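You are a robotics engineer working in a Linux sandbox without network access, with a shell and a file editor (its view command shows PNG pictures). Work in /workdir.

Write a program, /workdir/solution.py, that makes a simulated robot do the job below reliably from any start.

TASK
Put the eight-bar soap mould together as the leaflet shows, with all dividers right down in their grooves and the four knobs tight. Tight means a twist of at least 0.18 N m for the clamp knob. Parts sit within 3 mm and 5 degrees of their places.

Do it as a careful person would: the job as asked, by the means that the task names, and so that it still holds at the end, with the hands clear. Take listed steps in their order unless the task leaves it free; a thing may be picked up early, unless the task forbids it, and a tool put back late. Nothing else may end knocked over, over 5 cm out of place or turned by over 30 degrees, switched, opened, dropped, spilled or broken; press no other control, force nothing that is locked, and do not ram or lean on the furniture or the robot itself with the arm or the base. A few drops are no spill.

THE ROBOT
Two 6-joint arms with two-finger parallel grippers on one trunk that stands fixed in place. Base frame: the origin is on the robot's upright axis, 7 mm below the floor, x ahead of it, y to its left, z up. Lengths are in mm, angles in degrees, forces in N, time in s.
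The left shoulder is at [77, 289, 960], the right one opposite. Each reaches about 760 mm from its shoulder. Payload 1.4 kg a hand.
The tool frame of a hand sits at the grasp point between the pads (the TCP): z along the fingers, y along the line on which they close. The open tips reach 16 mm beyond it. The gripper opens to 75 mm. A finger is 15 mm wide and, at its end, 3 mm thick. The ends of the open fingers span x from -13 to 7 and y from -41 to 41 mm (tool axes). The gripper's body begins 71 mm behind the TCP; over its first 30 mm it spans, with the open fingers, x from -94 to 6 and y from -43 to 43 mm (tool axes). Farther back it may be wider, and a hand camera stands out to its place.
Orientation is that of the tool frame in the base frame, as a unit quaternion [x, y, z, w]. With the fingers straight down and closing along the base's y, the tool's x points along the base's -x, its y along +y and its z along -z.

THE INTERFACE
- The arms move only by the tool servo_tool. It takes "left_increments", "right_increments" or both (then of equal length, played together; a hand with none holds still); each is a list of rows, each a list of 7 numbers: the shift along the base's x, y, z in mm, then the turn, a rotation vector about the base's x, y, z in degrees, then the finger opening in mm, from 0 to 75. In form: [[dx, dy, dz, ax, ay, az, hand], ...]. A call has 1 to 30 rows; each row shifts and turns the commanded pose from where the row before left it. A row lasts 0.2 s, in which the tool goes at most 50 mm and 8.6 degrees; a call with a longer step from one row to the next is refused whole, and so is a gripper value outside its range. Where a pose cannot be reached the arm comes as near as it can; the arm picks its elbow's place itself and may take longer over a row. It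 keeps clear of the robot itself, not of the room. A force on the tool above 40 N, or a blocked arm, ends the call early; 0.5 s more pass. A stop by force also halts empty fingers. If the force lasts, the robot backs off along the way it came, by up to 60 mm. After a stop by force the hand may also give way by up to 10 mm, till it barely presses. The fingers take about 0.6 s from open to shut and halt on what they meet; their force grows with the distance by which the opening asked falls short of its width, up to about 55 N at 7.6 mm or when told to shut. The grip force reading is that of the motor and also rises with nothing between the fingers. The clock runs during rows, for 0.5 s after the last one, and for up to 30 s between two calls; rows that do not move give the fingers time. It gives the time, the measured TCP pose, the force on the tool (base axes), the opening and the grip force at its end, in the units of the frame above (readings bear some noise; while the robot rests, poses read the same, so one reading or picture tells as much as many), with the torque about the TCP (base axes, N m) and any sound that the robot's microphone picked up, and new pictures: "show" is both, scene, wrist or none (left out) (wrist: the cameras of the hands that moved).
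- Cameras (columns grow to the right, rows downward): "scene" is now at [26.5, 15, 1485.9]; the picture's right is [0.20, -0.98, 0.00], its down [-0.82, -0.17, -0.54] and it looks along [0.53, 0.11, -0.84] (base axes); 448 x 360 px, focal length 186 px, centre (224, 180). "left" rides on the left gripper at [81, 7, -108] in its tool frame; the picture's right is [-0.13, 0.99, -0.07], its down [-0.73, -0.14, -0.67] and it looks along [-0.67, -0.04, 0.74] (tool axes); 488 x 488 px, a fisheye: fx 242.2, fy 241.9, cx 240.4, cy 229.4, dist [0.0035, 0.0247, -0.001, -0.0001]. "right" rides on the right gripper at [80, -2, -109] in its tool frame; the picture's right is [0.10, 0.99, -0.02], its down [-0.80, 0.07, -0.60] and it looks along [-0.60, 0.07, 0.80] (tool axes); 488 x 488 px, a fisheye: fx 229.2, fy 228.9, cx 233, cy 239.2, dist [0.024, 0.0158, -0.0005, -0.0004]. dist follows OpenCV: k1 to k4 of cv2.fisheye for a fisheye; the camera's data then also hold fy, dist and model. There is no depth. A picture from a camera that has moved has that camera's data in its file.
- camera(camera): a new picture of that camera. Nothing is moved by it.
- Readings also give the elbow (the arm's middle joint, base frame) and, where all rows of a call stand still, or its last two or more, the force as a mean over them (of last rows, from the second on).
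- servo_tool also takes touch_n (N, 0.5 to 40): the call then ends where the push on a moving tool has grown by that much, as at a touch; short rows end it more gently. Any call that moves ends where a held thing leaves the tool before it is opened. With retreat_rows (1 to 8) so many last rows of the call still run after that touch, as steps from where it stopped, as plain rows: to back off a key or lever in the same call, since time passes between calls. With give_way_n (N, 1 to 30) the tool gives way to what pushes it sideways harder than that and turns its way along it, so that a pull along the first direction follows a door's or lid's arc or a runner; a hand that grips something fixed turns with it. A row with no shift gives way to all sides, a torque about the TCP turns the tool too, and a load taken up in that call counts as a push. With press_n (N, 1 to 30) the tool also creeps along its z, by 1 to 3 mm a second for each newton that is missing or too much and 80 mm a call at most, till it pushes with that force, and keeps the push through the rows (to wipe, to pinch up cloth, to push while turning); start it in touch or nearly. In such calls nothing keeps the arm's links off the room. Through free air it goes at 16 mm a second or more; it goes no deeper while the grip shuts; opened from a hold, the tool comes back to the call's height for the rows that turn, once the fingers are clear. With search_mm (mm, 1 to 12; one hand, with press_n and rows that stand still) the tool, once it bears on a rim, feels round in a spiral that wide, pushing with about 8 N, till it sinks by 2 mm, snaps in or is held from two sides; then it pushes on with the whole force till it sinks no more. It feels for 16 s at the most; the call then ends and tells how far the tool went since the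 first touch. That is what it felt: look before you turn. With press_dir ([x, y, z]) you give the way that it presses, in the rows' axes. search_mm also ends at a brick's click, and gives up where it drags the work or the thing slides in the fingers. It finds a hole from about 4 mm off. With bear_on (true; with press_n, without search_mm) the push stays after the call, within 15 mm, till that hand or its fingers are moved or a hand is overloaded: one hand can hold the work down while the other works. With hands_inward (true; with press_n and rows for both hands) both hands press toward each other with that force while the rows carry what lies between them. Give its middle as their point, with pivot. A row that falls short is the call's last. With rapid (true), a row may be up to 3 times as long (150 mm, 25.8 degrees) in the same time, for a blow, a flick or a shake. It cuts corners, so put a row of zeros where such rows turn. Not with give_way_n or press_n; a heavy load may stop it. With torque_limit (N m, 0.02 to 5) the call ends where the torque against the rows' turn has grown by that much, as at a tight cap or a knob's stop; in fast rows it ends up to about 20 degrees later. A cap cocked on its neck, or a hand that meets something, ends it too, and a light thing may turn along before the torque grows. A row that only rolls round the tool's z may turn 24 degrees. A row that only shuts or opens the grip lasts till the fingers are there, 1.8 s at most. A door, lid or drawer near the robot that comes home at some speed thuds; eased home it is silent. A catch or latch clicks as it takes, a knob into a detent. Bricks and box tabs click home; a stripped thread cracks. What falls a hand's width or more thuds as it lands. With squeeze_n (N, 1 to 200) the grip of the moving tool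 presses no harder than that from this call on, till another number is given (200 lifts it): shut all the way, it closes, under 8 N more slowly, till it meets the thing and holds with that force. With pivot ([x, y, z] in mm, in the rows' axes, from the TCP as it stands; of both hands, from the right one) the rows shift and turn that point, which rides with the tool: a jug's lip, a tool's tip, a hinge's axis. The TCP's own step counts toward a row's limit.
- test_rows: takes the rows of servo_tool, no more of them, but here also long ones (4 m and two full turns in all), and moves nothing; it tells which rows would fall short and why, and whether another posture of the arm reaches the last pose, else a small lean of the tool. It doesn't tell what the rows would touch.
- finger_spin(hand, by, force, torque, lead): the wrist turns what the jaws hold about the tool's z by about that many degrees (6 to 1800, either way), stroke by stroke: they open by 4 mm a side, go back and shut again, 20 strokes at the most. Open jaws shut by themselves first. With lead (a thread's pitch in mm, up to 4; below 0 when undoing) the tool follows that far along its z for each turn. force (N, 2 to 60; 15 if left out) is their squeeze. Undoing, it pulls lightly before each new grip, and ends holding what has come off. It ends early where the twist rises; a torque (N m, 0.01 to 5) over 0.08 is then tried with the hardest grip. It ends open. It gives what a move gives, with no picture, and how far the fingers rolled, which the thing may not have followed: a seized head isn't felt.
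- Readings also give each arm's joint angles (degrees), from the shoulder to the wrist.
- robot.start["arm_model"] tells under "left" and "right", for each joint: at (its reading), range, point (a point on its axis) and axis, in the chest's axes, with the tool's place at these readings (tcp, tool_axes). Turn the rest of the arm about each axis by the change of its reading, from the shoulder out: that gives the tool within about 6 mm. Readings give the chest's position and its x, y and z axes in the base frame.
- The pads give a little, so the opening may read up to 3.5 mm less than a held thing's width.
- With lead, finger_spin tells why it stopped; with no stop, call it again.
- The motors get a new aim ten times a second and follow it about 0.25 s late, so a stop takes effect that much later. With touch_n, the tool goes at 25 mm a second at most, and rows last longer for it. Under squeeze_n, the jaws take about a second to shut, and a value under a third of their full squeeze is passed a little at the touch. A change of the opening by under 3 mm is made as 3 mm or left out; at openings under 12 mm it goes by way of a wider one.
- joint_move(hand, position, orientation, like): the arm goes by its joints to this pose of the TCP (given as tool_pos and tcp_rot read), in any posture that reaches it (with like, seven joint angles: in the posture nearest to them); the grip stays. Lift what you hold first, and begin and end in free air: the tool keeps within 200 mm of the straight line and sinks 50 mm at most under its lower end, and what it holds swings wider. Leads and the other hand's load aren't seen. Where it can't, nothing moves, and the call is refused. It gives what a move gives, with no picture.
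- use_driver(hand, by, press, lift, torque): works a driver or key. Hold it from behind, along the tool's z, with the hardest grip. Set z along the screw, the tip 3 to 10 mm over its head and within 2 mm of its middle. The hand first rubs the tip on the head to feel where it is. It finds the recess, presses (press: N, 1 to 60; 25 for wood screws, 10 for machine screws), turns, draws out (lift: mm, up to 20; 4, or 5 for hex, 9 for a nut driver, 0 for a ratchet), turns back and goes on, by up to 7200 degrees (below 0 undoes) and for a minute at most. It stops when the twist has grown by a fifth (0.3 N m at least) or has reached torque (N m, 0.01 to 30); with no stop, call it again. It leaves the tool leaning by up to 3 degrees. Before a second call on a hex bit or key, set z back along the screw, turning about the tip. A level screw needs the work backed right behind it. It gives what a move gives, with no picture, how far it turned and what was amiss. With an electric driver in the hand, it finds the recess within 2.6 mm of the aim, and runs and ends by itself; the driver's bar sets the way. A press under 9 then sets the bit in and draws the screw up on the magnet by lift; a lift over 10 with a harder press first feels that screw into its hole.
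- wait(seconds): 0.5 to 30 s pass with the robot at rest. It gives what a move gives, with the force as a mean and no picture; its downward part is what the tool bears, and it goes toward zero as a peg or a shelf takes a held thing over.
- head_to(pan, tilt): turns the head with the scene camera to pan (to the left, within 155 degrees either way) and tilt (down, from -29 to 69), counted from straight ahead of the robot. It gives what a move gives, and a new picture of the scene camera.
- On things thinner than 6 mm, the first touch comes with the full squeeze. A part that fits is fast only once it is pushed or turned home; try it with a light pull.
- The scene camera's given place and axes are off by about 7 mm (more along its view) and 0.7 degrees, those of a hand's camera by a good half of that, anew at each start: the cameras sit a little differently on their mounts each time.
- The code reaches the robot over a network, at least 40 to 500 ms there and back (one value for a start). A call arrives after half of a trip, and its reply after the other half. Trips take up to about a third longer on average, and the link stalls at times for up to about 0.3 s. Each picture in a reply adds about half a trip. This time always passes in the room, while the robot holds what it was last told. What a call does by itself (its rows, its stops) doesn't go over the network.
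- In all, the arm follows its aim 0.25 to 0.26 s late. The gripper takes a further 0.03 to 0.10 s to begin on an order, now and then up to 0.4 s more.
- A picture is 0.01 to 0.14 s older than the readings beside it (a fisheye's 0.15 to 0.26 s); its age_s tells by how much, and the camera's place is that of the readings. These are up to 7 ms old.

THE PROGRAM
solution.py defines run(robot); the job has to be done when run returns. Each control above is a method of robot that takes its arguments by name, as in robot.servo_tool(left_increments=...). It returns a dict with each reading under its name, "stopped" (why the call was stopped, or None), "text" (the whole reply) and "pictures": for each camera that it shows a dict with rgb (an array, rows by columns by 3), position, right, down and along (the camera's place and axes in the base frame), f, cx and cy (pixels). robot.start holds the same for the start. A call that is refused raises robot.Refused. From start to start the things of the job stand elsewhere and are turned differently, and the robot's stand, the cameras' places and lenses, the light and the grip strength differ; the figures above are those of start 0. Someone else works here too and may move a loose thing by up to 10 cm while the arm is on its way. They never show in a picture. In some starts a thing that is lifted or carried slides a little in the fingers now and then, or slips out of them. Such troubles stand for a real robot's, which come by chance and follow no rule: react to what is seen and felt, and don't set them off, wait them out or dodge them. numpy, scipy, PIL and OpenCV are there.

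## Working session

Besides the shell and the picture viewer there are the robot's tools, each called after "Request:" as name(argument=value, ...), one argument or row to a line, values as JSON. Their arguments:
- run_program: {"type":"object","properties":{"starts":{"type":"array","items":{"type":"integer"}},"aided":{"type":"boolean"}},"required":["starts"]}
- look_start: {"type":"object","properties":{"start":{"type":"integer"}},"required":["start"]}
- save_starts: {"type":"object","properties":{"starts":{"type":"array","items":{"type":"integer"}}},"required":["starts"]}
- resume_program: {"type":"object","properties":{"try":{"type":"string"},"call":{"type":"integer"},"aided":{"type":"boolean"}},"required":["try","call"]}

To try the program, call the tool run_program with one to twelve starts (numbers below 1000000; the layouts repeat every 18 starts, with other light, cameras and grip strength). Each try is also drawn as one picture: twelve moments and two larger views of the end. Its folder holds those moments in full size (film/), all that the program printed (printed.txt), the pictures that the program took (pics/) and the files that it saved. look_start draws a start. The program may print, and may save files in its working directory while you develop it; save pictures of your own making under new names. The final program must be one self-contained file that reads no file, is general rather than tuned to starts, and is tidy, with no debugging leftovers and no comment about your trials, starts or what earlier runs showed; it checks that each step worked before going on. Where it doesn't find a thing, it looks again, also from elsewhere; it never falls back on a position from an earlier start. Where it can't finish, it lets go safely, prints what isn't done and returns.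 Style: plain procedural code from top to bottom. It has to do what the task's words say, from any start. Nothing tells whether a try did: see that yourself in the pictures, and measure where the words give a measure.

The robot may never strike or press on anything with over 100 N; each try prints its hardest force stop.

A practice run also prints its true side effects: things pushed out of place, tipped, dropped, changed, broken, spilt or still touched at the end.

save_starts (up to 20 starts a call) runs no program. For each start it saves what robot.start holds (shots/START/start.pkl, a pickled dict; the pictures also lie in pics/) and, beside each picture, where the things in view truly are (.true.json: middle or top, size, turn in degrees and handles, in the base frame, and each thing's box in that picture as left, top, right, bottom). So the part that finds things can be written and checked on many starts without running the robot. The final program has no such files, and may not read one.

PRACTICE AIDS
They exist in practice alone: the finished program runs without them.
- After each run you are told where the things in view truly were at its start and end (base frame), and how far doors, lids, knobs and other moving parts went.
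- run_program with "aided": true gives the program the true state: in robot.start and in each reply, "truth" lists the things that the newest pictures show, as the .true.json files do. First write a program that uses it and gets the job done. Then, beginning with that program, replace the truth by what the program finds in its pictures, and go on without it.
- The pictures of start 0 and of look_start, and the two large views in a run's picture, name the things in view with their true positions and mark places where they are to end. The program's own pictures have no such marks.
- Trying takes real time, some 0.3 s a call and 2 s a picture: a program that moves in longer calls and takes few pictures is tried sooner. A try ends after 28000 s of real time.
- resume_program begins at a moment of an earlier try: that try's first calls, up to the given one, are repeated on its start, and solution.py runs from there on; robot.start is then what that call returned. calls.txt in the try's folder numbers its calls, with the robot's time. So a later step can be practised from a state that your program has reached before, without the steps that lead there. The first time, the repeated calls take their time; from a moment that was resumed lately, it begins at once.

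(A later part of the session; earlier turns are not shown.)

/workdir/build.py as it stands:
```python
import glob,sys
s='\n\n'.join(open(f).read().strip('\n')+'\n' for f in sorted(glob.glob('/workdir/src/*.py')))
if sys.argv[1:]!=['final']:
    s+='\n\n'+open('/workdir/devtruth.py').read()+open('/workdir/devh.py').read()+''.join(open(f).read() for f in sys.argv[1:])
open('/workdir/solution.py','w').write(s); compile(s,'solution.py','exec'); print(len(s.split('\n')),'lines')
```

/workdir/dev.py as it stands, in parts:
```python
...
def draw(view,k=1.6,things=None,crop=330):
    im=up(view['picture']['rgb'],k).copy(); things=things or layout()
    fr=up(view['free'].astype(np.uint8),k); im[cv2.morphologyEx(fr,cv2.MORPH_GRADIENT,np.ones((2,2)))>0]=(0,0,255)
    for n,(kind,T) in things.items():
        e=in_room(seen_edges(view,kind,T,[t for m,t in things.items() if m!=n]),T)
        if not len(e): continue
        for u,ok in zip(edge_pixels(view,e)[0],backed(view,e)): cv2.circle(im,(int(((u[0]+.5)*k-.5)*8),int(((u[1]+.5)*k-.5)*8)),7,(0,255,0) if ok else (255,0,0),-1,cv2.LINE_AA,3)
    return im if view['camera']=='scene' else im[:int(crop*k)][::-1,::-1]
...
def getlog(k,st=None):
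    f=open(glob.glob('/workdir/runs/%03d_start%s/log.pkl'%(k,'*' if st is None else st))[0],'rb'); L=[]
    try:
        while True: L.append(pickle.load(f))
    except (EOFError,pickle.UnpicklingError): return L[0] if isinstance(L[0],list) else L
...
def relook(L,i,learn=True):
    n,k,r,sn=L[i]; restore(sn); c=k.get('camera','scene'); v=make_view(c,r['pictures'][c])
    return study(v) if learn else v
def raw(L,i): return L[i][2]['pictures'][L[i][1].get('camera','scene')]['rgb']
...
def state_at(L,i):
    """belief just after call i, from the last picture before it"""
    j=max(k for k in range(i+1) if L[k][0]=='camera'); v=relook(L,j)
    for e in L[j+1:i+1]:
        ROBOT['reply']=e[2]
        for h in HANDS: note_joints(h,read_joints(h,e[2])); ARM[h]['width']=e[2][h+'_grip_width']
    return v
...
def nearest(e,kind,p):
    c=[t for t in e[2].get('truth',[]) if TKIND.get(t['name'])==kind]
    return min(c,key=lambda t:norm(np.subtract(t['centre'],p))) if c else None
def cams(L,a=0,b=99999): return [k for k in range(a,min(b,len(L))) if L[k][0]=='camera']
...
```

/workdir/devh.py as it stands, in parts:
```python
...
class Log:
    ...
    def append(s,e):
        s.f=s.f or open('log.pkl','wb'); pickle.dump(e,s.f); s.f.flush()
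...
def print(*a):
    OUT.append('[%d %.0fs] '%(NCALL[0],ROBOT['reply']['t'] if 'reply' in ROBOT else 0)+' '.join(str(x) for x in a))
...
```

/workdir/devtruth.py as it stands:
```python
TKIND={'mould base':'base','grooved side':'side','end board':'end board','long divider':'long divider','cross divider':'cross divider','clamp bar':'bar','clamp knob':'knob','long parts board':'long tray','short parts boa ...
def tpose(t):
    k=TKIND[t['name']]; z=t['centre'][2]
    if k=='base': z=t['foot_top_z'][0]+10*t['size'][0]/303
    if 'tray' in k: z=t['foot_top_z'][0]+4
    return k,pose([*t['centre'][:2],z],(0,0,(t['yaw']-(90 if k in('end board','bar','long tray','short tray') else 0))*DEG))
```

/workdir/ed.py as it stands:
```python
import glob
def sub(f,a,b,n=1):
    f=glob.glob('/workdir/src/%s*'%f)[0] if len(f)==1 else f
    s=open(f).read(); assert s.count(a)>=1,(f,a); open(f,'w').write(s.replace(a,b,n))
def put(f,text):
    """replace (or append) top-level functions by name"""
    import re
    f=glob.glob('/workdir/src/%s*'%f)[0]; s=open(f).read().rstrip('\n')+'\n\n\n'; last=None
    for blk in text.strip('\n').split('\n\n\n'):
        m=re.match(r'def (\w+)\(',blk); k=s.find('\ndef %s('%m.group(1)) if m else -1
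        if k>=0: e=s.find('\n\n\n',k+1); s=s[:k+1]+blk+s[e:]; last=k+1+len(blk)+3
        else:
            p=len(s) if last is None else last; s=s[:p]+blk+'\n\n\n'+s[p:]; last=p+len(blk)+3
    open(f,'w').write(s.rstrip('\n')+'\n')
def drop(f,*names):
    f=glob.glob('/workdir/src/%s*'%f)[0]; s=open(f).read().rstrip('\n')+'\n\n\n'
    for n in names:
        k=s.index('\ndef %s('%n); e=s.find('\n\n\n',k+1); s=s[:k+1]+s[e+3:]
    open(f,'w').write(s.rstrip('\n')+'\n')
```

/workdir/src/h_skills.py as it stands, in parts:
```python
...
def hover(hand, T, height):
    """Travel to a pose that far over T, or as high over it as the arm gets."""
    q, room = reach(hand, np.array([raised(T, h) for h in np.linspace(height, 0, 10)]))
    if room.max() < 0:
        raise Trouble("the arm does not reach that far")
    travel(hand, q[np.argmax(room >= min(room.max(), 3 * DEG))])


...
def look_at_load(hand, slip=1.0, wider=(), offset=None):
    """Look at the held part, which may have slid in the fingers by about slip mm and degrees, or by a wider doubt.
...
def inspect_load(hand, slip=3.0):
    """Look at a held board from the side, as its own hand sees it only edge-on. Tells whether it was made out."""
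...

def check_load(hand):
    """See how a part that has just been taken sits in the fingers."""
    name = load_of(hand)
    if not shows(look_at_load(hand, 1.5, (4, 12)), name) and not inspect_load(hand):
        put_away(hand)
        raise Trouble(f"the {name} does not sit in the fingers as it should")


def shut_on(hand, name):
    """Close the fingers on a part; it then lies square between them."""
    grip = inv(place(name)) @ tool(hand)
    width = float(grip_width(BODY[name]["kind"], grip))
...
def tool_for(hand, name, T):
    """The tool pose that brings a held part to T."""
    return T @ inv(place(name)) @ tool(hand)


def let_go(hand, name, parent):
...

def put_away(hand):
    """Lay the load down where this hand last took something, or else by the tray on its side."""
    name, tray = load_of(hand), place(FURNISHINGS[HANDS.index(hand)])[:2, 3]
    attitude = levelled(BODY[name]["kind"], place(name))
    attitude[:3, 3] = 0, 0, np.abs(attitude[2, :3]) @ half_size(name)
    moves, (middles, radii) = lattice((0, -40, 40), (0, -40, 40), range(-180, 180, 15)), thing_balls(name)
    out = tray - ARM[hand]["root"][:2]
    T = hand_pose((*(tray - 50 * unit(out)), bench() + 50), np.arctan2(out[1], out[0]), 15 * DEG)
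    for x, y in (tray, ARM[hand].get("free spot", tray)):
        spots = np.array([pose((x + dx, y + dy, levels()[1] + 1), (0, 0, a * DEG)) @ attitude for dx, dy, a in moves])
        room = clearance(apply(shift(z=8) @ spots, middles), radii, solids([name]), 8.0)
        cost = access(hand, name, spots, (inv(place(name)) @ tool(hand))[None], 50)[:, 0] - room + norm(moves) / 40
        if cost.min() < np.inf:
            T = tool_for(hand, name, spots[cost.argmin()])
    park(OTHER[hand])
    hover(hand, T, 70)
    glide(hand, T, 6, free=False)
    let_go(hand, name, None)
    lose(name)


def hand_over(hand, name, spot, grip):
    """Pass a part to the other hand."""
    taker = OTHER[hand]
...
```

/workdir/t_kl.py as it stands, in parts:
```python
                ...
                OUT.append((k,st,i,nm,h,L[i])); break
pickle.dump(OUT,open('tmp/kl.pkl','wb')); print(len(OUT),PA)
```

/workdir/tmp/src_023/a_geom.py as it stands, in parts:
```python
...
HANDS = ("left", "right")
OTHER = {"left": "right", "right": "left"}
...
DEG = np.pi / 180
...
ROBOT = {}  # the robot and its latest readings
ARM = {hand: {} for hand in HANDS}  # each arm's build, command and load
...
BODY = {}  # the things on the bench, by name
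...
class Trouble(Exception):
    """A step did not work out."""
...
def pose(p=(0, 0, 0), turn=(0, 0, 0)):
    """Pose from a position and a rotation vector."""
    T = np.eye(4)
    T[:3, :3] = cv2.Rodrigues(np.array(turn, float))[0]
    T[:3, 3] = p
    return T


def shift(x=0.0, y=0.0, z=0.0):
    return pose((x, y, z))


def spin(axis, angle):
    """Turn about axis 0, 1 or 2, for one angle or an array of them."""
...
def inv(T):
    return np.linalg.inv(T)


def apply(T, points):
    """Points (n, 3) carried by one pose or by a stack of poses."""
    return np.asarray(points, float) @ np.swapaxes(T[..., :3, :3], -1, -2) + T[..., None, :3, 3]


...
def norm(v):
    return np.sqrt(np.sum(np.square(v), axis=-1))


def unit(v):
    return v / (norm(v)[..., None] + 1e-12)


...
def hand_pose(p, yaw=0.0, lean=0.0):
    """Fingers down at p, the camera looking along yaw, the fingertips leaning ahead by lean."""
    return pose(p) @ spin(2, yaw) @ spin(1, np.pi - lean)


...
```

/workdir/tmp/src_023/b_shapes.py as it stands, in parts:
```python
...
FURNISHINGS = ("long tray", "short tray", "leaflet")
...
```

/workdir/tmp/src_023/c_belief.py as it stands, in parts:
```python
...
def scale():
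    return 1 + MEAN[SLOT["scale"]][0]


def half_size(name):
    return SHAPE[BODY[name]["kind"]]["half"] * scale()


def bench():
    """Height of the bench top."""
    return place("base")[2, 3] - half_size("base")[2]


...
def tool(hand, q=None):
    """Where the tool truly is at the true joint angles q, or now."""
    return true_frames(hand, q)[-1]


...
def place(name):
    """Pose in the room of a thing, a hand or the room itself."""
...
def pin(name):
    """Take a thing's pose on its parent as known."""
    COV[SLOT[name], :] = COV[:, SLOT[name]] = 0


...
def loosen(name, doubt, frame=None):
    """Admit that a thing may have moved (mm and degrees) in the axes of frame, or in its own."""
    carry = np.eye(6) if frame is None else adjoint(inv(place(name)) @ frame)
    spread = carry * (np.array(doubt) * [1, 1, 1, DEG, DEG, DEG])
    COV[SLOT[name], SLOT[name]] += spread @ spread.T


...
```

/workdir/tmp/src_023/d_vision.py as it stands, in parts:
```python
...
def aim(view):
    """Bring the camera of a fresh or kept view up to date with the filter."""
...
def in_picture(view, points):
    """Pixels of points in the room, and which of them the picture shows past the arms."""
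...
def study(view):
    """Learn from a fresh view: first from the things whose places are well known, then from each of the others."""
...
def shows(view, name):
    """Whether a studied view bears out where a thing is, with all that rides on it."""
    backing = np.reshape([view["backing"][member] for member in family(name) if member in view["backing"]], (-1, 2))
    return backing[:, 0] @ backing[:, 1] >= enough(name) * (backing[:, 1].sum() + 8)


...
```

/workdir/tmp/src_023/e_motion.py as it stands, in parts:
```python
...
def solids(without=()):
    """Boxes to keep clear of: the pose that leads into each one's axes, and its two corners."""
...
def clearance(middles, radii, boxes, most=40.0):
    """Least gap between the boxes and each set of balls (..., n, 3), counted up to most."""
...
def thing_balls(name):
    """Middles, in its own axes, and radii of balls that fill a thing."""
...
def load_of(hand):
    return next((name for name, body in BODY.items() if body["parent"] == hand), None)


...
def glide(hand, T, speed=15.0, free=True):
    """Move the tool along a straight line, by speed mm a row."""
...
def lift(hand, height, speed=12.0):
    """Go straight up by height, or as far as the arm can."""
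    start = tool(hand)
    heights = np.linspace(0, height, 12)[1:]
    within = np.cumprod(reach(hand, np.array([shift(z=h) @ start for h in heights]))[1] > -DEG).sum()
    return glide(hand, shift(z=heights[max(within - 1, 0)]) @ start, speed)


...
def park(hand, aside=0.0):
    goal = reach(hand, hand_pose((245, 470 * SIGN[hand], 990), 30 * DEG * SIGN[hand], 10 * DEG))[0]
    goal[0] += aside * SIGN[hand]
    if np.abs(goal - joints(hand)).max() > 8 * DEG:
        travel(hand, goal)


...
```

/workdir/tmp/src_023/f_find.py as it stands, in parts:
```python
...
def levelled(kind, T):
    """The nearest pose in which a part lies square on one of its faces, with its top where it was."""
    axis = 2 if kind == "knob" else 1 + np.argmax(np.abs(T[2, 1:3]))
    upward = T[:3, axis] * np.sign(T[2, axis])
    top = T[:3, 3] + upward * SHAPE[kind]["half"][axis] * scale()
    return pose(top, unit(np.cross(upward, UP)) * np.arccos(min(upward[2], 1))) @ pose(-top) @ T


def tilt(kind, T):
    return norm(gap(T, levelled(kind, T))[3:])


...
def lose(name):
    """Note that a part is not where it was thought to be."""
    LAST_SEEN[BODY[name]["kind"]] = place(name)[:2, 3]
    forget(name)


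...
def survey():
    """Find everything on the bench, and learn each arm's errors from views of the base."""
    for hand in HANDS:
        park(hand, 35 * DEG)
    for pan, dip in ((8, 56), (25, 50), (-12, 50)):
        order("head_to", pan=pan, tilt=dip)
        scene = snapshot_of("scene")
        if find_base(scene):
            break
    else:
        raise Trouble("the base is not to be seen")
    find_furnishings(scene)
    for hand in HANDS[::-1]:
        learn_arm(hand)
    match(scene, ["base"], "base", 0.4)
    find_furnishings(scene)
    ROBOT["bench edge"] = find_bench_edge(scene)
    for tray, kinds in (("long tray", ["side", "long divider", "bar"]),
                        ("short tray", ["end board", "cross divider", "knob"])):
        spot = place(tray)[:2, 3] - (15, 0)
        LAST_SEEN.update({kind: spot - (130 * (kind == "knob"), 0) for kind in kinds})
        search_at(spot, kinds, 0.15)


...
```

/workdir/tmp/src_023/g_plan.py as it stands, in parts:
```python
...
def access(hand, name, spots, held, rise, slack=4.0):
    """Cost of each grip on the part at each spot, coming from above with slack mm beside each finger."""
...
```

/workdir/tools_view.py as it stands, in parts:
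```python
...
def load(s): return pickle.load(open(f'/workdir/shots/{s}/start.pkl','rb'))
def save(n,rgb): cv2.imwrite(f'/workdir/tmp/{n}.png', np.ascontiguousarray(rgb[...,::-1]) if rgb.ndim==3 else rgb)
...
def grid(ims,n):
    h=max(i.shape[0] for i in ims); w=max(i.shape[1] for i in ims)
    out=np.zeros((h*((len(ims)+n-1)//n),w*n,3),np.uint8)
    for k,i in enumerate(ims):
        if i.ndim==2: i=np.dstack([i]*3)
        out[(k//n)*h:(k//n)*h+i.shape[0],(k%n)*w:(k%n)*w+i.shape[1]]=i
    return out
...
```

View /workdir/tmp/a.png

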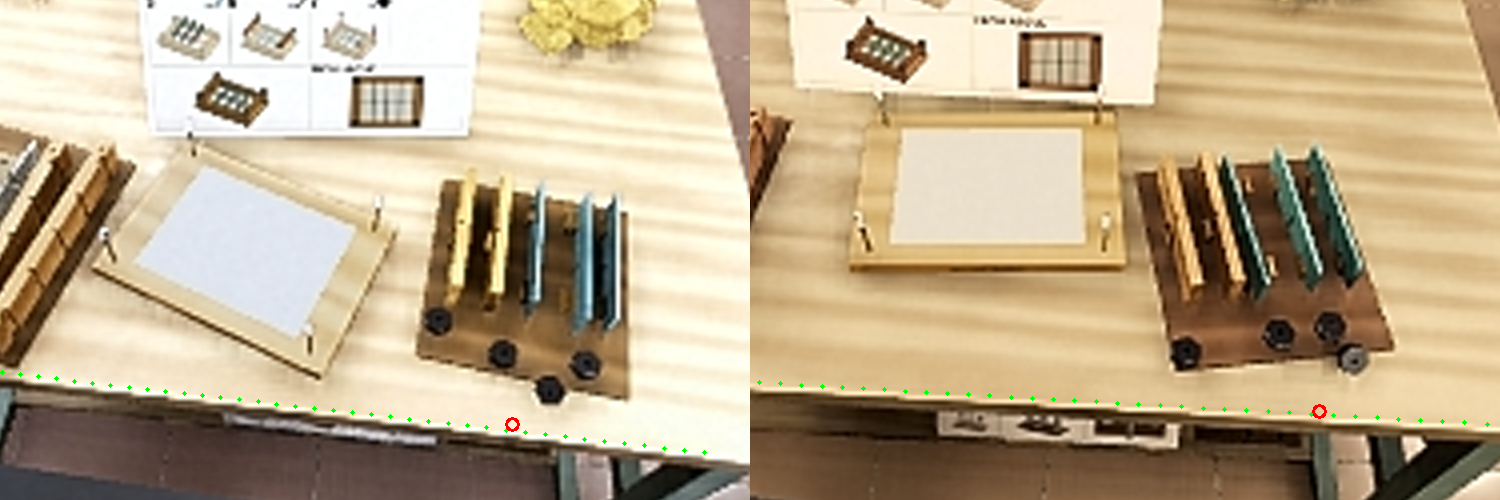

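```bash
cd /workdir && python - <<'E'
from ed import *
put('h','''
def check_load(hand):
    """See how a part that has just been taken sits in the fingers."""
    name = load_of(hand)
    for slip in (1.5, 4, 6) if BODY[name]["kind"] == "knob" else (1.5,):
        if shows(look_at_load(hand, slip, (4, 12)), name) or inspect_load(hand):
            return
        lift(hand, 20)
    put_away(hand)
    raise Trouble(f"the {name} does not sit in the fingers as it should")
''')
put('h','''
def put_away(hand):
    """Lay the load down near where this hand last took something, or else by its tray, away from the bench's edge."""
    name, tray = load_of(hand), place(FURNISHINGS[HANDS.index(hand)])[:2, 3]
    attitude = levelled(BODY[name]["kind"], place(name))
    attitude[:3, 3] = 0, 0, np.abs(attitude[2, :3]) @ half_size(name) + bench() + 1
    moves = np.array(list(itertools.product((0, -40, 30, 60), (0, -40, 40), (0, 8 * scale()), range(-180, 180, 15))))
    (middles, radii), out = thing_balls(name), tray - ARM[hand]["root"][:2]
    T = hand_pose((*(tray - 50 * unit(out)), bench() + 50), np.arctan2(out[1], out[0]), 15 * DEG)
    for x, y in (tray, ARM[hand].get("free spot", tray)):
        spots = np.array([pose((x + dx, y + dy, z), (0, 0, a * DEG)) @ attitude for dx, dy, z, a in moves])
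        room = clearance(apply(shift(z=8) @ spots, middles), radii, solids([name]), 8.0)
        margin = apply(inv(ROBOT["bench edge"]) @ spots, middles)[..., 0].min(1)
        cost = access(hand, name, spots, (inv(place(name)) @ tool(hand))[None], 50)[:, 0] - room
        cost += norm(moves / (40, 40, 8, 40)) + np.where(margin > 20, (70 - margin).clip(0) / 6, np.inf)
        if cost.min() < np.inf:
            T = tool_for(hand, name, spots[cost.argmin()])
    park(OTHER[hand])
    hover(hand, T, 70)
    glide(hand, T, 6, free=False)
    let_go(hand, name, None)
    lose(name)
''')
E
awk 'length>120' src/*.py; cat > t_pa.py <<'E'
from dev import *
import dev
O=pickle.load(open('tmp/kl.pkl','rb')); ims=[]
for k,st,i,nm,h,e in O:
    if (st,i) in ((104,659),(125,903),(39,647),(39,778),(48,927)):
        v=relook([e],0,False); pin(nm); loosen(nm,4*np.array([1,.3,.3,.1,1,.1]),tool(h)@spin(1,-33*DEG)); study(v)
        print(st,i,shows(v,nm),np.round(v['backing'][nm],2),(inv(tool(h))@place(nm))[:3,3],'tilt %.0f true'%(tilt('knob',place(nm))/DEG),nearest(e,'knob',place(nm)[:3,3])['tilt'])
        ims.append(np.ascontiguousarray(draw(v,2.2,{nm:('knob',place(nm))})[50:350,390:690]))
class Stop(Exception): pass
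def hv(hand,T,h): raise Stop(T)
dev.hover=hv; dev.park=lambda *a:None
for k,st,i in ((27,104,659),(27,125,903),(21,48,927),(20,70,1101),(19,46,462)):
    L=getlog(k,st); sc=raw(L,cams(L)[0]); v=relook(L,cams(L)[0],False); state_at(L,i); aim(v); h=[h for h in HANDS if load_of(h)][0]; nm=load_of(h); t=time.process_time()
    try: put_away(h)
    except Stop as s: P=s.args[0]@inv(tool(h))@place(nm)
    print(st,nm,'margin %.0f height %.0f cpu %.1f'%((inv(ROBOT['bench edge'])@P)[0,3],P[2,3]-bench(),time.process_time()-t))
    im=draw(v,3,{nm:(BODY[nm]['kind'],P)}); x,y=(in_picture(v,P[None,:3,3])[0][0]*3).astype(int); ims.append(im[y-150:y+150,x-150:x+150])
save('a',grid(ims,5))
E
python t_pa.py
```

```text
39 647 False [ 0.42 60.  ] [9.93 0.01 9.49] tilt 7 true 1
39 778 True [ 0.47 55.  ] [ 1.44 -0.09  8.68] tilt 1 true 1
48 927 True [ 0.49 59.  ] [ 4.4  -0.53 10.36] tilt 4 true 7
104 659 False [ 0.36 45.  ] [-2.09  0.02 10.38] tilt 44 true 39
125 903 True [ 0.51 53.  ] [-1.56 -0.91 21.21] tilt 52 true 44
104 knob 4 margin 40 height 18 cpu 0.3
125 knob 3 margin 186 height 17 cpu 0.2
48 knob 4 margin 105 height 17 cpu 0.2
70 bar 2 margin 176 height 14 cpu 0.7
46 knob 1 margin 128 height 19 cpu 0.3
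```

View /workdir/tmp/a.png

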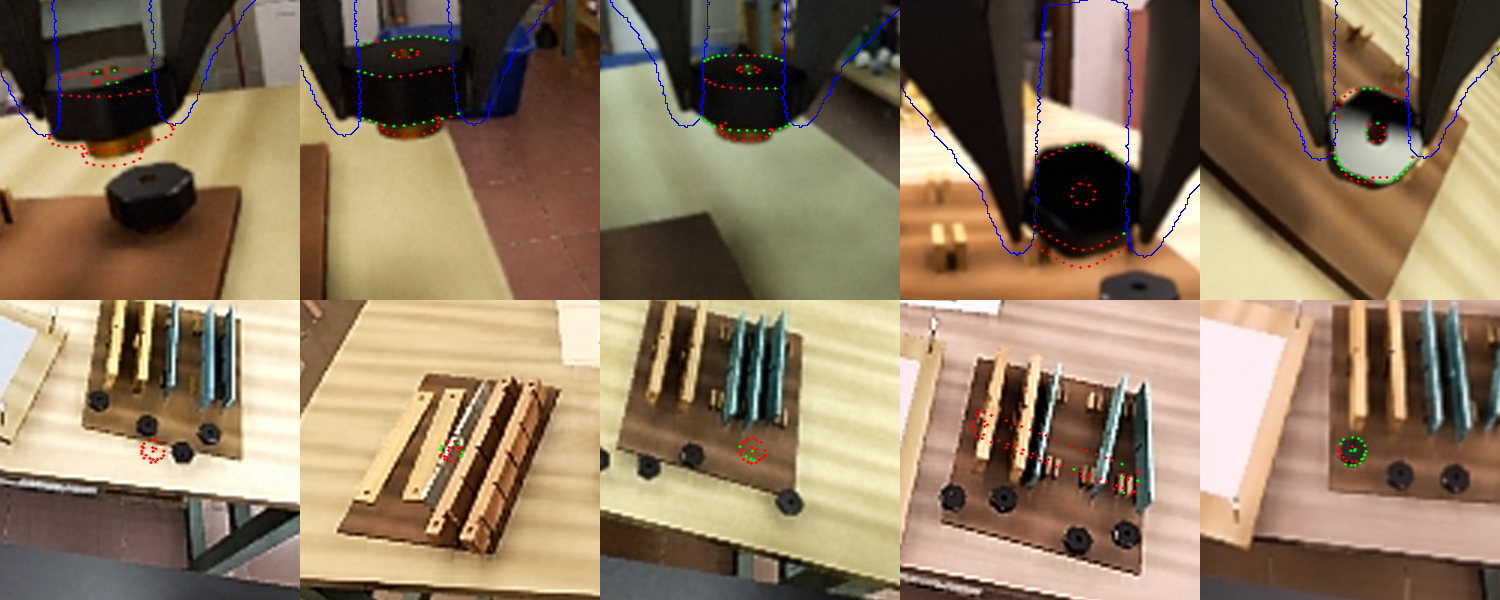

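```bash
cd /workdir && python - <<'E'
from ed import *
sub('h','''    for x, y in (tray, ARM[hand].get("free spot", tray)):
''','''    lowest = np.inf
    for x, y in (tray, ARM[hand].get("free spot", tray)):
''')
sub('h','''        if cost.min() < np.inf:
            T = tool_for(hand, name, spots[cost.argmin()])
''','''        if cost.min() < lowest + 5:
            lowest, T = cost.min(), tool_for(hand, name, spots[cost.argmin()])
''')
E
python t_pa.py | tail -5; awk 'length>120' src/*.py; python build.py
```

```text
104 knob 4 margin 175 height 18 cpu 0.3
125 knob 3 margin 186 height 17 cpu 0.2
48 knob 4 margin 105 height 17 cpu 0.3
70 bar 2 margin 176 height 14 cpu 0.6
46 knob 1 margin 128 height 19 cpu 0.3
2805 lines
```

Request:
run_program(
  starts=[104,125,122,143,140,161,102,103,110,141],
  aided=true,
)

```text
start 104: the program ran to its end; ended at 1654 s after 687 calls; force stops 0; side effects: none; picture: runs/028_start104/film.png
truly, at the start (base frame, mm): mould base middle [470.0, 133.0, 781.0], turned -109.0 degrees; grooved side middle [427.0, 404.0, 767.0], turned 173.0 degrees; clamp bar middle [477.0, 545.0, 750.0], turned -111.0 degrees; grooved side middle [439.0, 354.0, 767.0], turned 169.0 degrees; clamp bar middle [464.0, 479.0, 750.0], turned 79.0 degrees; long divider middle [456.0, 438.0, 767.0], turned 169.0 degrees; end board middle [515.0, -115.0, 767.0], turned 85.0 degrees; end board middle [512.0, -157.0, 767.0], turned 85.0 degrees; cross divider middle [508.0, -200.0, 767.0], turned 175.0 degrees; cross divider middle [496.0, -252.0, 767.0], turned 176.0 degrees; cross divider middle [500.0, -284.0, 767.0], turned 175.0 degrees; clamp knob middle [403.0, -94.0, 754.0], turned 92.0 degrees; clamp knob middle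 [373.0, -164.0, 754.0], turned -154.0 degrees; clamp knob middle [343.0, -213.0, 749.0], turned -59.0 degrees; clamp knob middle [373.0, -250.0, 754.0], turned -174.0 degrees; short parts board middle [478.0, -196.0, 749.0], turned -95.0 degrees
truly, at the end (base frame, mm): mould base middle [435.0, 133.0, 781.0], turned -109.0 degrees; grooved side middle [519.0, 105.0, 779.0], turned 71.0 degrees; clamp bar middle [477.0, 545.0, 750.0], turned -111.0 degrees; grooved side middle [351.0, 161.0, 779.0], turned -109.0 degrees; clamp bar middle [464.0, 479.0, 750.0], turned 79.0 degrees; long divider middle [436.0, 133.0, 779.0], turned 71.0 degrees; end board middle [471.0, 238.0, 779.0], turned -109.0 degrees; end board middle [400.0, 28.0, 779.0], turned 71.0 degrees; cross divider middle [418.0, 83.0, 779.0], turned 161.0 degrees; cross divider middle [493.0, -261.0, 758.0], turned 175.0 degrees; cross divider middle [436.0, 133.0, 779.0], turned -19.0 degrees; clamp knob middle [401.0, -87.0, 754.0], turned 93.0 degrees; clamp knob middle [372.0, -157.0, 754.0], turned -154.0 degrees; clamp knob middle [342.0, -213.0, 749.0], turned -58.0 degrees; clamp knob middle [372.0, -244.0, 754.0], turned -174.0 degrees; long parts board middle [456.0, 439.0, 749.0], turned -101.0 degrees
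[687 1654s] Not done: 1 x cross divider
[687 1654s] real 2580 cpu 413

start 125: the program ran to its end; ended at 2817 s after 1140 calls; force stops 0; side effects: none; picture: runs/028_start125/film.png
truly, at the start (base frame, mm): mould base middle [540.0, 152.0, 781.0], turned -81.0 degrees; grooved side middle [455.0, 459.0, 769.0], turned -180.0 degrees; clamp bar middle [465.0, 591.0, 752.0], turned 90.0 degrees; grooved side middle [453.0, 415.0, 769.0], turned -179.0 degrees; clamp bar middle [477.0, 536.0, 752.0], turned 96.0 degrees; long divider middle [472.0, 490.0, 768.0], turned 179.0 degrees; end board middle [509.0, -51.0, 769.0], turned 105.0 degrees; end board middle [519.0, -90.0, 769.0], turned 105.0 degrees; cross divider middle [520.0, -115.0, 768.0], turned -164.0 degrees; cross divider middle [539.0, -168.0, 768.0], turned -165.0 degrees; cross divider middle [549.0, -207.0, 768.0], turned -165.0 degrees; clamp knob middle [374.0, -67.0, 756.0], turned -156.0 degrees; clamp knob middle [407.0, -154.0, 756.0], turned -52.0 degrees; clamp knob middle [423.0, -203.0, 756.0], turned -119.0 degrees; clamp knob middle [396.0, -223.0, 752.0], turned 169.0 degrees; long parts board middle [465.0, 504.0, 751.0], turned -90.0 degrees
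truly, at the end (base frame, mm): mould base middle [480.0, 171.0, 781.0], turned -86.0 degrees; grooved side middle [563.0, 178.0, 780.0], turned 94.0 degrees; clamp bar middle [471.0, 289.0, 806.0], turned 94.0 degrees; grooved side middle [396.0, 166.0, 780.0], turned -86.0 degrees; clamp bar middle [487.0, 53.0, 806.0], turned 94.0 degrees; long divider middle [480.0, 172.0, 779.0], turned 94.0 degrees; end board middle [487.0, 67.0, 780.0], turned 94.0 degrees; end board middle [472.0, 276.0, 780.0], turned -86.0 degrees; cross divider middle [476.0, 222.0, 779.0], turned 4.0 degrees; cross divider middle [483.0, 121.0, 779.0], turned -176.0 degrees; cross divider middle [480.0, 172.0, 779.0], turned -176.0 degrees; clamp knob middle [405.0, 47.0, 819.0], turned 43.0 degrees; clamp knob middle [555.0, 296.0, 819.0], turned -117.0 degrees; clamp knob middle [571.0, 59.0, 819.0], turned -173.0 degrees; clamp knob middle [388.0, 284.0, 819.0], turned 135.0 degrees; long parts board middle [465.0, 504.0, 751.0], turned -90.0 degrees
[1140 2817s] real 4912 cpu 276

start 122: the program ran to its end; ended at 3256 s after 1189 calls; force stops 0; side effects: none; picture: runs/028_start122/film.png
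truly, at the start (base frame, mm): mould base middle [470.0, 133.0, 781.0], turned -109.0 degrees; grooved side middle [427.0, 404.0, 767.0], turned 173.0 degrees; clamp bar middle [477.0, 545.0, 750.0], turned -111.0 degrees; grooved side middle [439.0, 354.0, 767.0], turned 169.0 degrees; clamp bar middle [464.0, 479.0, 750.0], turned 79.0 degrees; long divider middle [456.0, 438.0, 767.0], turned 169.0 degrees; end board middle [515.0, -115.0, 767.0], turned 85.0 degrees; end board middle [512.0, -157.0, 767.0], turned 85.0 degrees; cross divider middle [508.0, -200.0, 767.0], turned 175.0 degrees; cross divider middle [496.0, -252.0, 767.0], turned 176.0 degrees; cross divider middle [500.0, -284.0, 767.0], turned 175.0 degrees; clamp knob middle [403.0, -94.0, 754.0], turned 92.0 degrees; clamp knob middle [373.0, -164.0, 754.0], turned -154.0 degrees; clamp knob middle [343.0, -213.0, 749.0], turned -59.0 degrees; clamp knob middle [373.0, -250.0, 754.0], turned -174.0 degrees; long parts board middle [456.0, 439.0, 749.0], turned -101.0 degrees
truly, at the end (base frame, mm): mould base middle [436.0, 133.0, 781.0], turned -109.0 degrees; grooved side middle [520.0, 104.0, 779.0], turned 71.0 degrees; clamp bar middle [476.0, 253.0, 806.0], turned -109.0 degrees; grooved side middle [352.0, 161.0, 779.0], turned -109.0 degrees; clamp bar middle [394.0, 14.0, 806.0], turned 71.0 degrees; long divider middle [435.0, 133.0, 779.0], turned 71.0 degrees; end board middle [471.0, 237.0, 779.0], turned -109.0 degrees; end board middle [400.0, 28.0, 779.0], turned 71.0 degrees; cross divider middle [418.0, 82.0, 779.0], turned 161.0 degrees; cross divider middle [453.0, 183.0, 779.0], turned -18.0 degrees; cross divider middle [435.0, 133.0, 779.0], turned -18.0 degrees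; clamp knob middle [312.0, 42.0, 820.0], turned 172.0 degrees; clamp knob middle [479.0, -14.0, 820.0], turned -62.0 degrees; clamp knob middle [393.0, 280.0, 820.0], turned -98.0 degrees; clamp knob middle [559.0, 224.0, 820.0], turned -147.0 degrees; long parts board middle [456.0, 438.0, 749.0], turned -101.0 degrees
[1189 3256s] real 5316 cpu 304

start 143: the program ran to its end; ended at 2518 s after 1017 calls; force stops 0; side effects: none; picture: runs/028_start143/film.png
truly, at the start (base frame, mm): mould base middle [540.0, 152.0, 781.0], turned -81.0 degrees; grooved side middle [455.0, 459.0, 769.0], turned -180.0 degrees; clamp bar middle [465.0, 591.0, 752.0], turned 90.0 degrees; grooved side middle [453.0, 415.0, 769.0], turned -179.0 degrees; clamp bar middle [477.0, 536.0, 752.0], turned 96.0 degrees; long divider middle [472.0, 490.0, 768.0], turned 179.0 degrees; end board middle [509.0, -51.0, 769.0], turned 105.0 degrees; end board middle [519.0, -90.0, 769.0], turned 105.0 degrees; cross divider middle [520.0, -115.0, 768.0], turned -164.0 degrees; cross divider middle [539.0, -168.0, 768.0], turned -165.0 degrees; cross divider middle [549.0, -207.0, 768.0], turned -165.0 degrees; clamp knob middle [374.0, -67.0, 756.0], turned -156.0 degrees; clamp knob middle [407.0, -154.0, 756.0], turned -52.0 degrees; clamp knob middle [423.0, -203.0, 756.0], turned -119.0 degrees; clamp knob middle [396.0, -223.0, 752.0], turned 169.0 degrees; short parts board middle [501.0, -135.0, 751.0], turned -75.0 degrees
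truly, at the end (base frame, mm): mould base middle [478.0, 172.0, 781.0], turned -85.0 degrees; grooved side middle [395.0, 166.0, 780.0], turned -85.0 degrees; clamp bar middle [487.0, 54.0, 806.0], turned 95.0 degrees; grooved side middle [562.0, 180.0, 780.0], turned 95.0 degrees; clamp bar middle [469.0, 291.0, 806.0], turned 94.0 degrees; long divider middle [478.0, 173.0, 779.0], turned 95.0 degrees; end board middle [487.0, 69.0, 780.0], turned 95.0 degrees; end board middle [470.0, 277.0, 780.0], turned -85.0 degrees; cross divider middle [478.0, 173.0, 779.0], turned -175.0 degrees; cross divider middle [474.0, 223.0, 779.0], turned 5.0 degrees; cross divider middle [482.0, 123.0, 780.0], turned -175.0 degrees; clamp knob middle [405.0, 47.0, 819.0], turned 43.0 degrees; clamp knob middle [386.0, 284.0, 819.0], turned -80.0 degrees; clamp knob middle [571.0, 61.0, 819.0], turned 164.0 degrees; clamp knob middle [552.0, 298.0, 819.0], turned -160.0 degrees; long parts board middle [465.0, 504.0, 751.0], turned -90.0 degrees
[1017 2518s] real 4646 cpu 214

start 140: the program ran to its end; ended at 2548 s after 1077 calls; force stops 0; side effects: none; picture: runs/028_start140/film.png
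truly, at the start (base frame, mm): mould base middle [470.0, 133.0, 781.0], turned -109.0 degrees; grooved side middle [427.0, 404.0, 767.0], turned 173.0 degrees; clamp bar middle [477.0, 545.0, 750.0], turned -111.0 degrees; grooved side middle [439.0, 354.0, 767.0], turned 169.0 degrees; clamp bar middle [464.0, 479.0, 750.0], turned 79.0 degrees; long divider middle [456.0, 438.0, 767.0], turned 169.0 degrees; end board middle [515.0, -115.0, 767.0], turned 85.0 degrees; end board middle [512.0, -157.0, 767.0], turned 85.0 degrees; cross divider middle [508.0, -200.0, 767.0], turned 175.0 degrees; cross divider middle [496.0, -252.0, 767.0], turned 176.0 degrees; cross divider middle [500.0, -284.0, 767.0], turned 175.0 degrees; clamp knob middle [403.0, -94.0, 754.0], turned 92.0 degrees; clamp knob middle [373.0, -164.0, 754.0], turned -154.0 degrees; clamp knob middle [343.0, -213.0, 749.0], turned -59.0 degrees; clamp knob middle [373.0, -250.0, 754.0], turned -174.0 degrees; short parts board middle [478.0, -196.0, 749.0], turned -95.0 degrees
truly, at the end (base frame, mm): mould base middle [435.0, 133.0, 781.0], turned -109.0 degrees; grooved side middle [350.0, 161.0, 779.0], turned -108.0 degrees; clamp bar middle [474.0, 252.0, 806.0], turned -108.0 degrees; grooved side middle [519.0, 105.0, 779.0], turned 71.0 degrees; clamp bar middle [396.0, 13.0, 806.0], turned 72.0 degrees; long divider middle [435.0, 133.0, 779.0], turned 72.0 degrees; end board middle [470.0, 237.0, 779.0], turned -108.0 degrees; end board middle [400.0, 27.0, 779.0], turned 72.0 degrees; cross divider middle [418.0, 82.0, 779.0], turned 162.0 degrees; cross divider middle [452.0, 183.0, 780.0], turned -19.0 degrees; cross divider middle [435.0, 132.0, 779.0], turned -18.0 degrees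; clamp knob middle [311.0, 42.0, 820.0], turned 172.0 degrees; clamp knob middle [558.0, 224.0, 820.0], turned -75.0 degrees; clamp knob middle [391.0, 280.0, 820.0], turned 174.0 degrees; clamp knob middle [478.0, -14.0, 820.0], turned -67.0 degrees; long parts board middle [456.0, 438.0, 749.0], turned -101.0 degrees
[1077 2548s] real 4475 cpu 259

start 161: the program ran to its end; ended at 2538 s after 1104 calls; force stops 0; side effects: none; picture: runs/028_start161/film.png
truly, at the start (base frame, mm): mould base middle [540.0, 152.0, 781.0], turned -81.0 degrees; grooved side middle [455.0, 459.0, 769.0], turned -180.0 degrees; clamp bar middle [465.0, 591.0, 752.0], turned 90.0 degrees; grooved side middle [453.0, 415.0, 769.0], turned -179.0 degrees; clamp bar middle [477.0, 536.0, 752.0], turned 96.0 degrees; long divider middle [472.0, 490.0, 768.0], turned 179.0 degrees; end board middle [509.0, -51.0, 769.0], turned 105.0 degrees; end board middle [519.0, -90.0, 769.0], turned 105.0 degrees; cross divider middle [520.0, -115.0, 768.0], turned -164.0 degrees; cross divider middle [539.0, -168.0, 768.0], turned -165.0 degrees; cross divider middle [549.0, -207.0, 768.0], turned -165.0 degrees; clamp knob middle [374.0, -67.0, 756.0], turned -156.0 degrees; clamp knob middle [407.0, -154.0, 756.0], turned -52.0 degrees; clamp knob middle [423.0, -203.0, 756.0], turned -119.0 degrees; clamp knob middle [396.0, -223.0, 752.0], turned 169.0 degrees; long parts board middle [465.0, 504.0, 751.0], turned -90.0 degrees
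truly, at the end (base frame, mm): mould base middle [477.0, 180.0, 781.0], turned -86.0 degrees; grooved side middle [560.0, 187.0, 780.0], turned 95.0 degrees; clamp bar middle [485.0, 61.0, 806.0], turned 94.0 degrees; grooved side middle [393.0, 174.0, 780.0], turned -85.0 degrees; clamp bar middle [467.0, 300.0, 806.0], turned 94.0 degrees; long divider middle [477.0, 181.0, 779.0], turned 94.0 degrees; end board middle [469.0, 285.0, 780.0], turned -86.0 degrees; end board middle [485.0, 76.0, 780.0], turned 95.0 degrees; cross divider middle [481.0, 130.0, 779.0], turned -175.0 degrees; cross divider middle [477.0, 181.0, 779.0], turned 4.0 degrees; cross divider middle [473.0, 231.0, 779.0], turned 5.0 degrees; clamp knob middle [403.0, 56.0, 819.0], turned 47.0 degrees; clamp knob middle [551.0, 305.0, 819.0], turned 10.0 degrees; clamp knob middle [569.0, 68.0, 819.0], turned 166.0 degrees; clamp knob middle [385.0, 293.0, 819.0], turned -26.0 degrees; long parts board middle [465.0, 504.0, 751.0], turned -90.0 degrees
[1104 2538s] real 4661 cpu 230

start 102: the program ran to its end; ended at 3289 s after 1275 calls; force stops 0; side effects: none; picture: runs/028_start102/film.png
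truly, at the start (base frame, mm): mould base middle [464.0, 158.0, 791.0], turned -89.0 degrees; grooved side middle [454.0, 408.0, 778.0], turned -177.0 degrees; clamp bar middle [455.0, 549.0, 762.0], turned 85.0 degrees; grooved side middle [456.0, 367.0, 778.0], turned -177.0 degrees; clamp bar middle [428.0, 483.0, 762.0], turned 92.0 degrees; long divider middle [452.0, 449.0, 778.0], turned -177.0 degrees; end board middle [456.0, -103.0, 778.0], turned 82.0 degrees; end board middle [450.0, -143.0, 778.0], turned 82.0 degrees; cross divider middle [440.0, -198.0, 778.0], turned 172.0 degrees; cross divider middle [438.0, -224.0, 778.0], turned 172.0 degrees; cross divider middle [449.0, -254.0, 778.0], turned -8.0 degrees; clamp knob middle [292.0, -32.0, 758.0], turned -25.0 degrees; clamp knob middle [292.0, -93.0, 758.0], turned -83.0 degrees; clamp knob middle [312.0, -145.0, 766.0], turned -136.0 degrees; clamp knob middle [275.0, -261.0, 759.0], turned 5.0 degrees; long parts board middle [452.0, 450.0, 761.0], turned -87.0 degrees
truly, at the end (base frame, mm): mould base middle [418.0, 174.0, 791.0], turned -92.0 degrees; grooved side middle [503.0, 172.0, 790.0], turned 88.0 degrees; clamp bar middle [413.0, 54.0, 816.0], turned 88.0 degrees; grooved side middle [332.0, 176.0, 790.0], turned -92.0 degrees; clamp bar middle [421.0, 295.0, 816.0], turned 88.0 degrees; long divider middle [418.0, 174.0, 789.0], turned 88.0 degrees; end board middle [422.0, 280.0, 790.0], turned -92.0 degrees; end board middle [415.0, 67.0, 790.0], turned 88.0 degrees; cross divider middle [418.0, 174.0, 789.0], turned 179.0 degrees; cross divider middle [416.0, 122.0, 789.0], turned 178.0 degrees; cross divider middle [420.0, 225.0, 789.0], turned 178.0 degrees; clamp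 knob middle [329.0, 56.0, 829.0], turned 141.0 degrees; clamp knob middle [337.0, 298.0, 829.0], turned 71.0 degrees; clamp knob middle [506.0, 292.0, 829.0], turned 64.0 degrees; clamp knob middle [498.0, 50.0, 829.0], turned -109.0 degrees; long parts board middle [452.0, 450.0, 761.0], turned -87.0 degrees
[1275 3289s] real 5692 cpu 343

start 103: the program ran to its end; ended at 2403 s after 1010 calls; force stops 0; side effects: none; picture: runs/028_start103/film.png
truly, at the start (base frame, mm): mould base middle [365.0, 227.0, 773.0], turned -70.0 degrees; grooved side middle [317.0, 477.0, 760.0], turned -162.0 degrees; clamp bar middle [226.0, 614.0, 741.0], turned 114.0 degrees; grooved side middle [331.0, 415.0, 760.0], turned -164.0 degrees; clamp bar middle [277.0, 539.0, 744.0], turned 105.0 degrees; long divider middle [302.0, 501.0, 760.0], turned -165.0 degrees; end board middle [434.0, 24.0, 760.0], turned 102.0 degrees; end board middle [426.0, -47.0, 760.0], turned 105.0 degrees; cross divider middle [444.0, -71.0, 760.0], turned -163.0 degrees; cross divider middle [447.0, -124.0, 760.0], turned -165.0 degrees; cross divider middle [458.0, -163.0, 760.0], turned -148.0 degrees; clamp knob middle [316.0, -39.0, 748.0], turned 110.0 degrees; clamp knob middle [319.0, -82.0, 748.0], turned -176.0 degrees; clamp knob middle [327.0, -131.0, 748.0], turned -126.0 degrees; clamp knob middle [283.0, -200.0, 740.0], turned 5.0 degrees; long parts board middle [302.0, 502.0, 743.0], turned -75.0 degrees
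truly, at the end (base frame, mm): mould base middle [364.0, 226.0, 773.0], turned -70.0 degrees; grooved side middle [286.0, 198.0, 772.0], turned -70.0 degrees; clamp bar middle [324.0, 337.0, 797.0], turned 110.0 degrees; grooved side middle [442.0, 255.0, 772.0], turned 110.0 degrees; clamp bar middle [405.0, 116.0, 797.0], turned 110.0 degrees; long divider middle [363.0, 226.0, 771.0], turned 110.0 degrees; end board middle [399.0, 128.0, 772.0], turned 110.0 degrees; end board middle [328.0, 324.0, 772.0], turned -70.0 degrees; cross divider middle [363.0, 226.0, 772.0], turned -160.0 degrees; cross divider middle [381.0, 179.0, 772.0], turned 20.0 degrees; cross divider middle [346.0, 273.0, 772.0], turned 20.0 degrees; clamp knob middle [482.0, 143.0, 810.0], turned 102.0 degrees; clamp knob middle [401.0, 366.0, 810.0], turned -117.0 degrees; clamp knob middle [246.0, 309.0, 810.0], turned 57.0 degrees; clamp knob middle [326.0, 87.0, 810.0], turned -132.0 degrees; long parts board middle [302.0, 502.0, 743.0], turned -75.0 degrees
[1010 2403s] real 4429 cpu 203

start 110: the program ran to its end; ended at 2506 s after 1108 calls; force stops 0; side effects: none; picture: runs/028_start110/film.png
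truly, at the start (base frame, mm): mould base middle [338.0, 20.0, 781.0], turned -83.0 degrees; grooved side middle [329.0, 319.0, 768.0], turned -179.0 degrees; clamp bar middle [326.0, 448.0, 752.0], turned 86.0 degrees; grooved side middle [335.0, 268.0, 768.0], turned 179.0 degrees; clamp bar middle [338.0, 392.0, 752.0], turned 89.0 degrees; long divider middle [337.0, 351.0, 768.0], turned 179.0 degrees; end board middle [372.0, -184.0, 768.0], turned 106.0 degrees; end board middle [383.0, -224.0, 768.0], turned 106.0 degrees; cross divider middle [394.0, -264.0, 768.0], turned -164.0 degrees; cross divider middle [405.0, -303.0, 768.0], turned -164.0 degrees; cross divider middle [416.0, -343.0, 768.0], turned 29.0 degrees; clamp knob middle [246.0, -206.0, 755.0], turned 64.0 degrees; clamp knob middle [257.0, -276.0, 755.0], turned -148.0 degrees; clamp knob middle [287.0, -312.0, 755.0], turned 150.0 degrees; clamp knob middle [276.0, -417.0, 751.0], turned -70.0 degrees; short parts board middle [366.0, -270.0, 751.0], turned -74.0 degrees
truly, at the end (base frame, mm): mould base middle [337.0, 20.0, 781.0], turned -83.0 degrees; grooved side middle [423.0, 31.0, 780.0], turned 97.0 degrees; clamp bar middle [353.0, -101.0, 806.0], turned 97.0 degrees; grooved side middle [252.0, 9.0, 780.0], turned -83.0 degrees; clamp bar middle [323.0, 141.0, 806.0], turned 96.0 degrees; long divider middle [337.0, 20.0, 779.0], turned 97.0 degrees; end board middle [351.0, -86.0, 780.0], turned 97.0 degrees; end board middle [324.0, 127.0, 780.0], turned -83.0 degrees; cross divider middle [344.0, -31.0, 779.0], turned -173.0 degrees; cross divider middle [331.0, 72.0, 779.0], turned -173.0 degrees; cross divider middle [337.0, 20.0, 779.0], turned 7.0 degrees;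 clamp knob middle [237.0, 131.0, 820.0], turned -28.0 degrees; clamp knob middle [437.0, -91.0, 820.0], turned -99.0 degrees; clamp knob middle [267.0, -112.0, 820.0], turned -137.0 degrees; clamp knob middle [407.0, 152.0, 820.0], turned -132.0 degrees; long parts board middle [337.0, 351.0, 751.0], turned -91.0 degrees
[1108 2506s] real 4435 cpu 245

start 141: the program ran to its end; ended at 4169 s after 1780 calls; force stops 0; side effects: none; picture: runs/028_start141/film.png
truly, at the start (base frame, mm): mould base middle [507.0, 205.0, 791.0], turned 173.0 degrees; grooved side middle [434.0, 531.0, 778.0], turned -174.0 degrees; clamp bar middle [388.0, 666.0, 761.0], turned -83.0 degrees; grooved side middle [449.0, 480.0, 778.0], turned -178.0 degrees; clamp bar middle [421.0, 601.0, 761.0], turned 96.0 degrees; long divider middle [445.0, 567.0, 777.0], turned -173.0 degrees; end board middle [581.0, 37.0, 778.0], turned 91.0 degrees; end board middle [577.0, -24.0, 778.0], turned 90.0 degrees; cross divider middle [582.0, -46.0, 777.0], turned -179.0 degrees; cross divider middle [565.0, -67.0, 777.0], turned -179.0 degrees; cross divider middle [583.0, -129.0, 777.0], turned -179.0 degrees; clamp knob middle [440.0, 47.0, 765.0], turned 20.0 degrees; clamp knob middle [438.0, -4.0, 765.0], turned 90.0 degrees; clamp knob middle [453.0, -69.0, 765.0], turned -65.0 degrees; clamp knob middle [441.0, -146.0, 765.0], turned 139.0 degrees; long parts board middle [445.0, 568.0, 760.0], turned -83.0 degrees
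truly, at the end (base frame, mm): mould base middle [459.0, 213.0, 791.0], turned -174.0 degrees; grooved side middle [469.0, 127.0, 789.0], turned 6.0 degrees; clamp bar middle [581.0, 227.0, 816.0], turned -174.0 degrees; grooved side middle [449.0, 299.0, 789.0], turned -174.0 degrees; clamp bar middle [336.0, 200.0, 816.0], turned 6.0 degrees; long divider middle [459.0, 214.0, 789.0], turned -174.0 degrees; end board middle [567.0, 226.0, 789.0], turned -173.0 degrees; cross divider middle [511.0, 220.0, 790.0], turned 97.0 degrees; cross divider middle [459.0, 214.0, 789.0], turned 97.0 degrees; cross divider middle [407.0, 208.0, 789.0], turned -83.0 degrees; clamp knob middle [346.0, 114.0, 829.0], turned -122.0 degrees; clamp knob middle [327.0, 285.0, 829.0], turned -59.0 degrees; clamp knob middle [571.0, 312.0, 829.0], turned -57.0 degrees; clamp knob middle [685.0, 173.0, 757.0], turned 111.0 degrees; long parts board middle [445.0, 567.0, 760.0], turned -83.0 degrees
[1780 4169s] Not done: 1 x knob
[1780 4169s] real 5776 cpu 623
```

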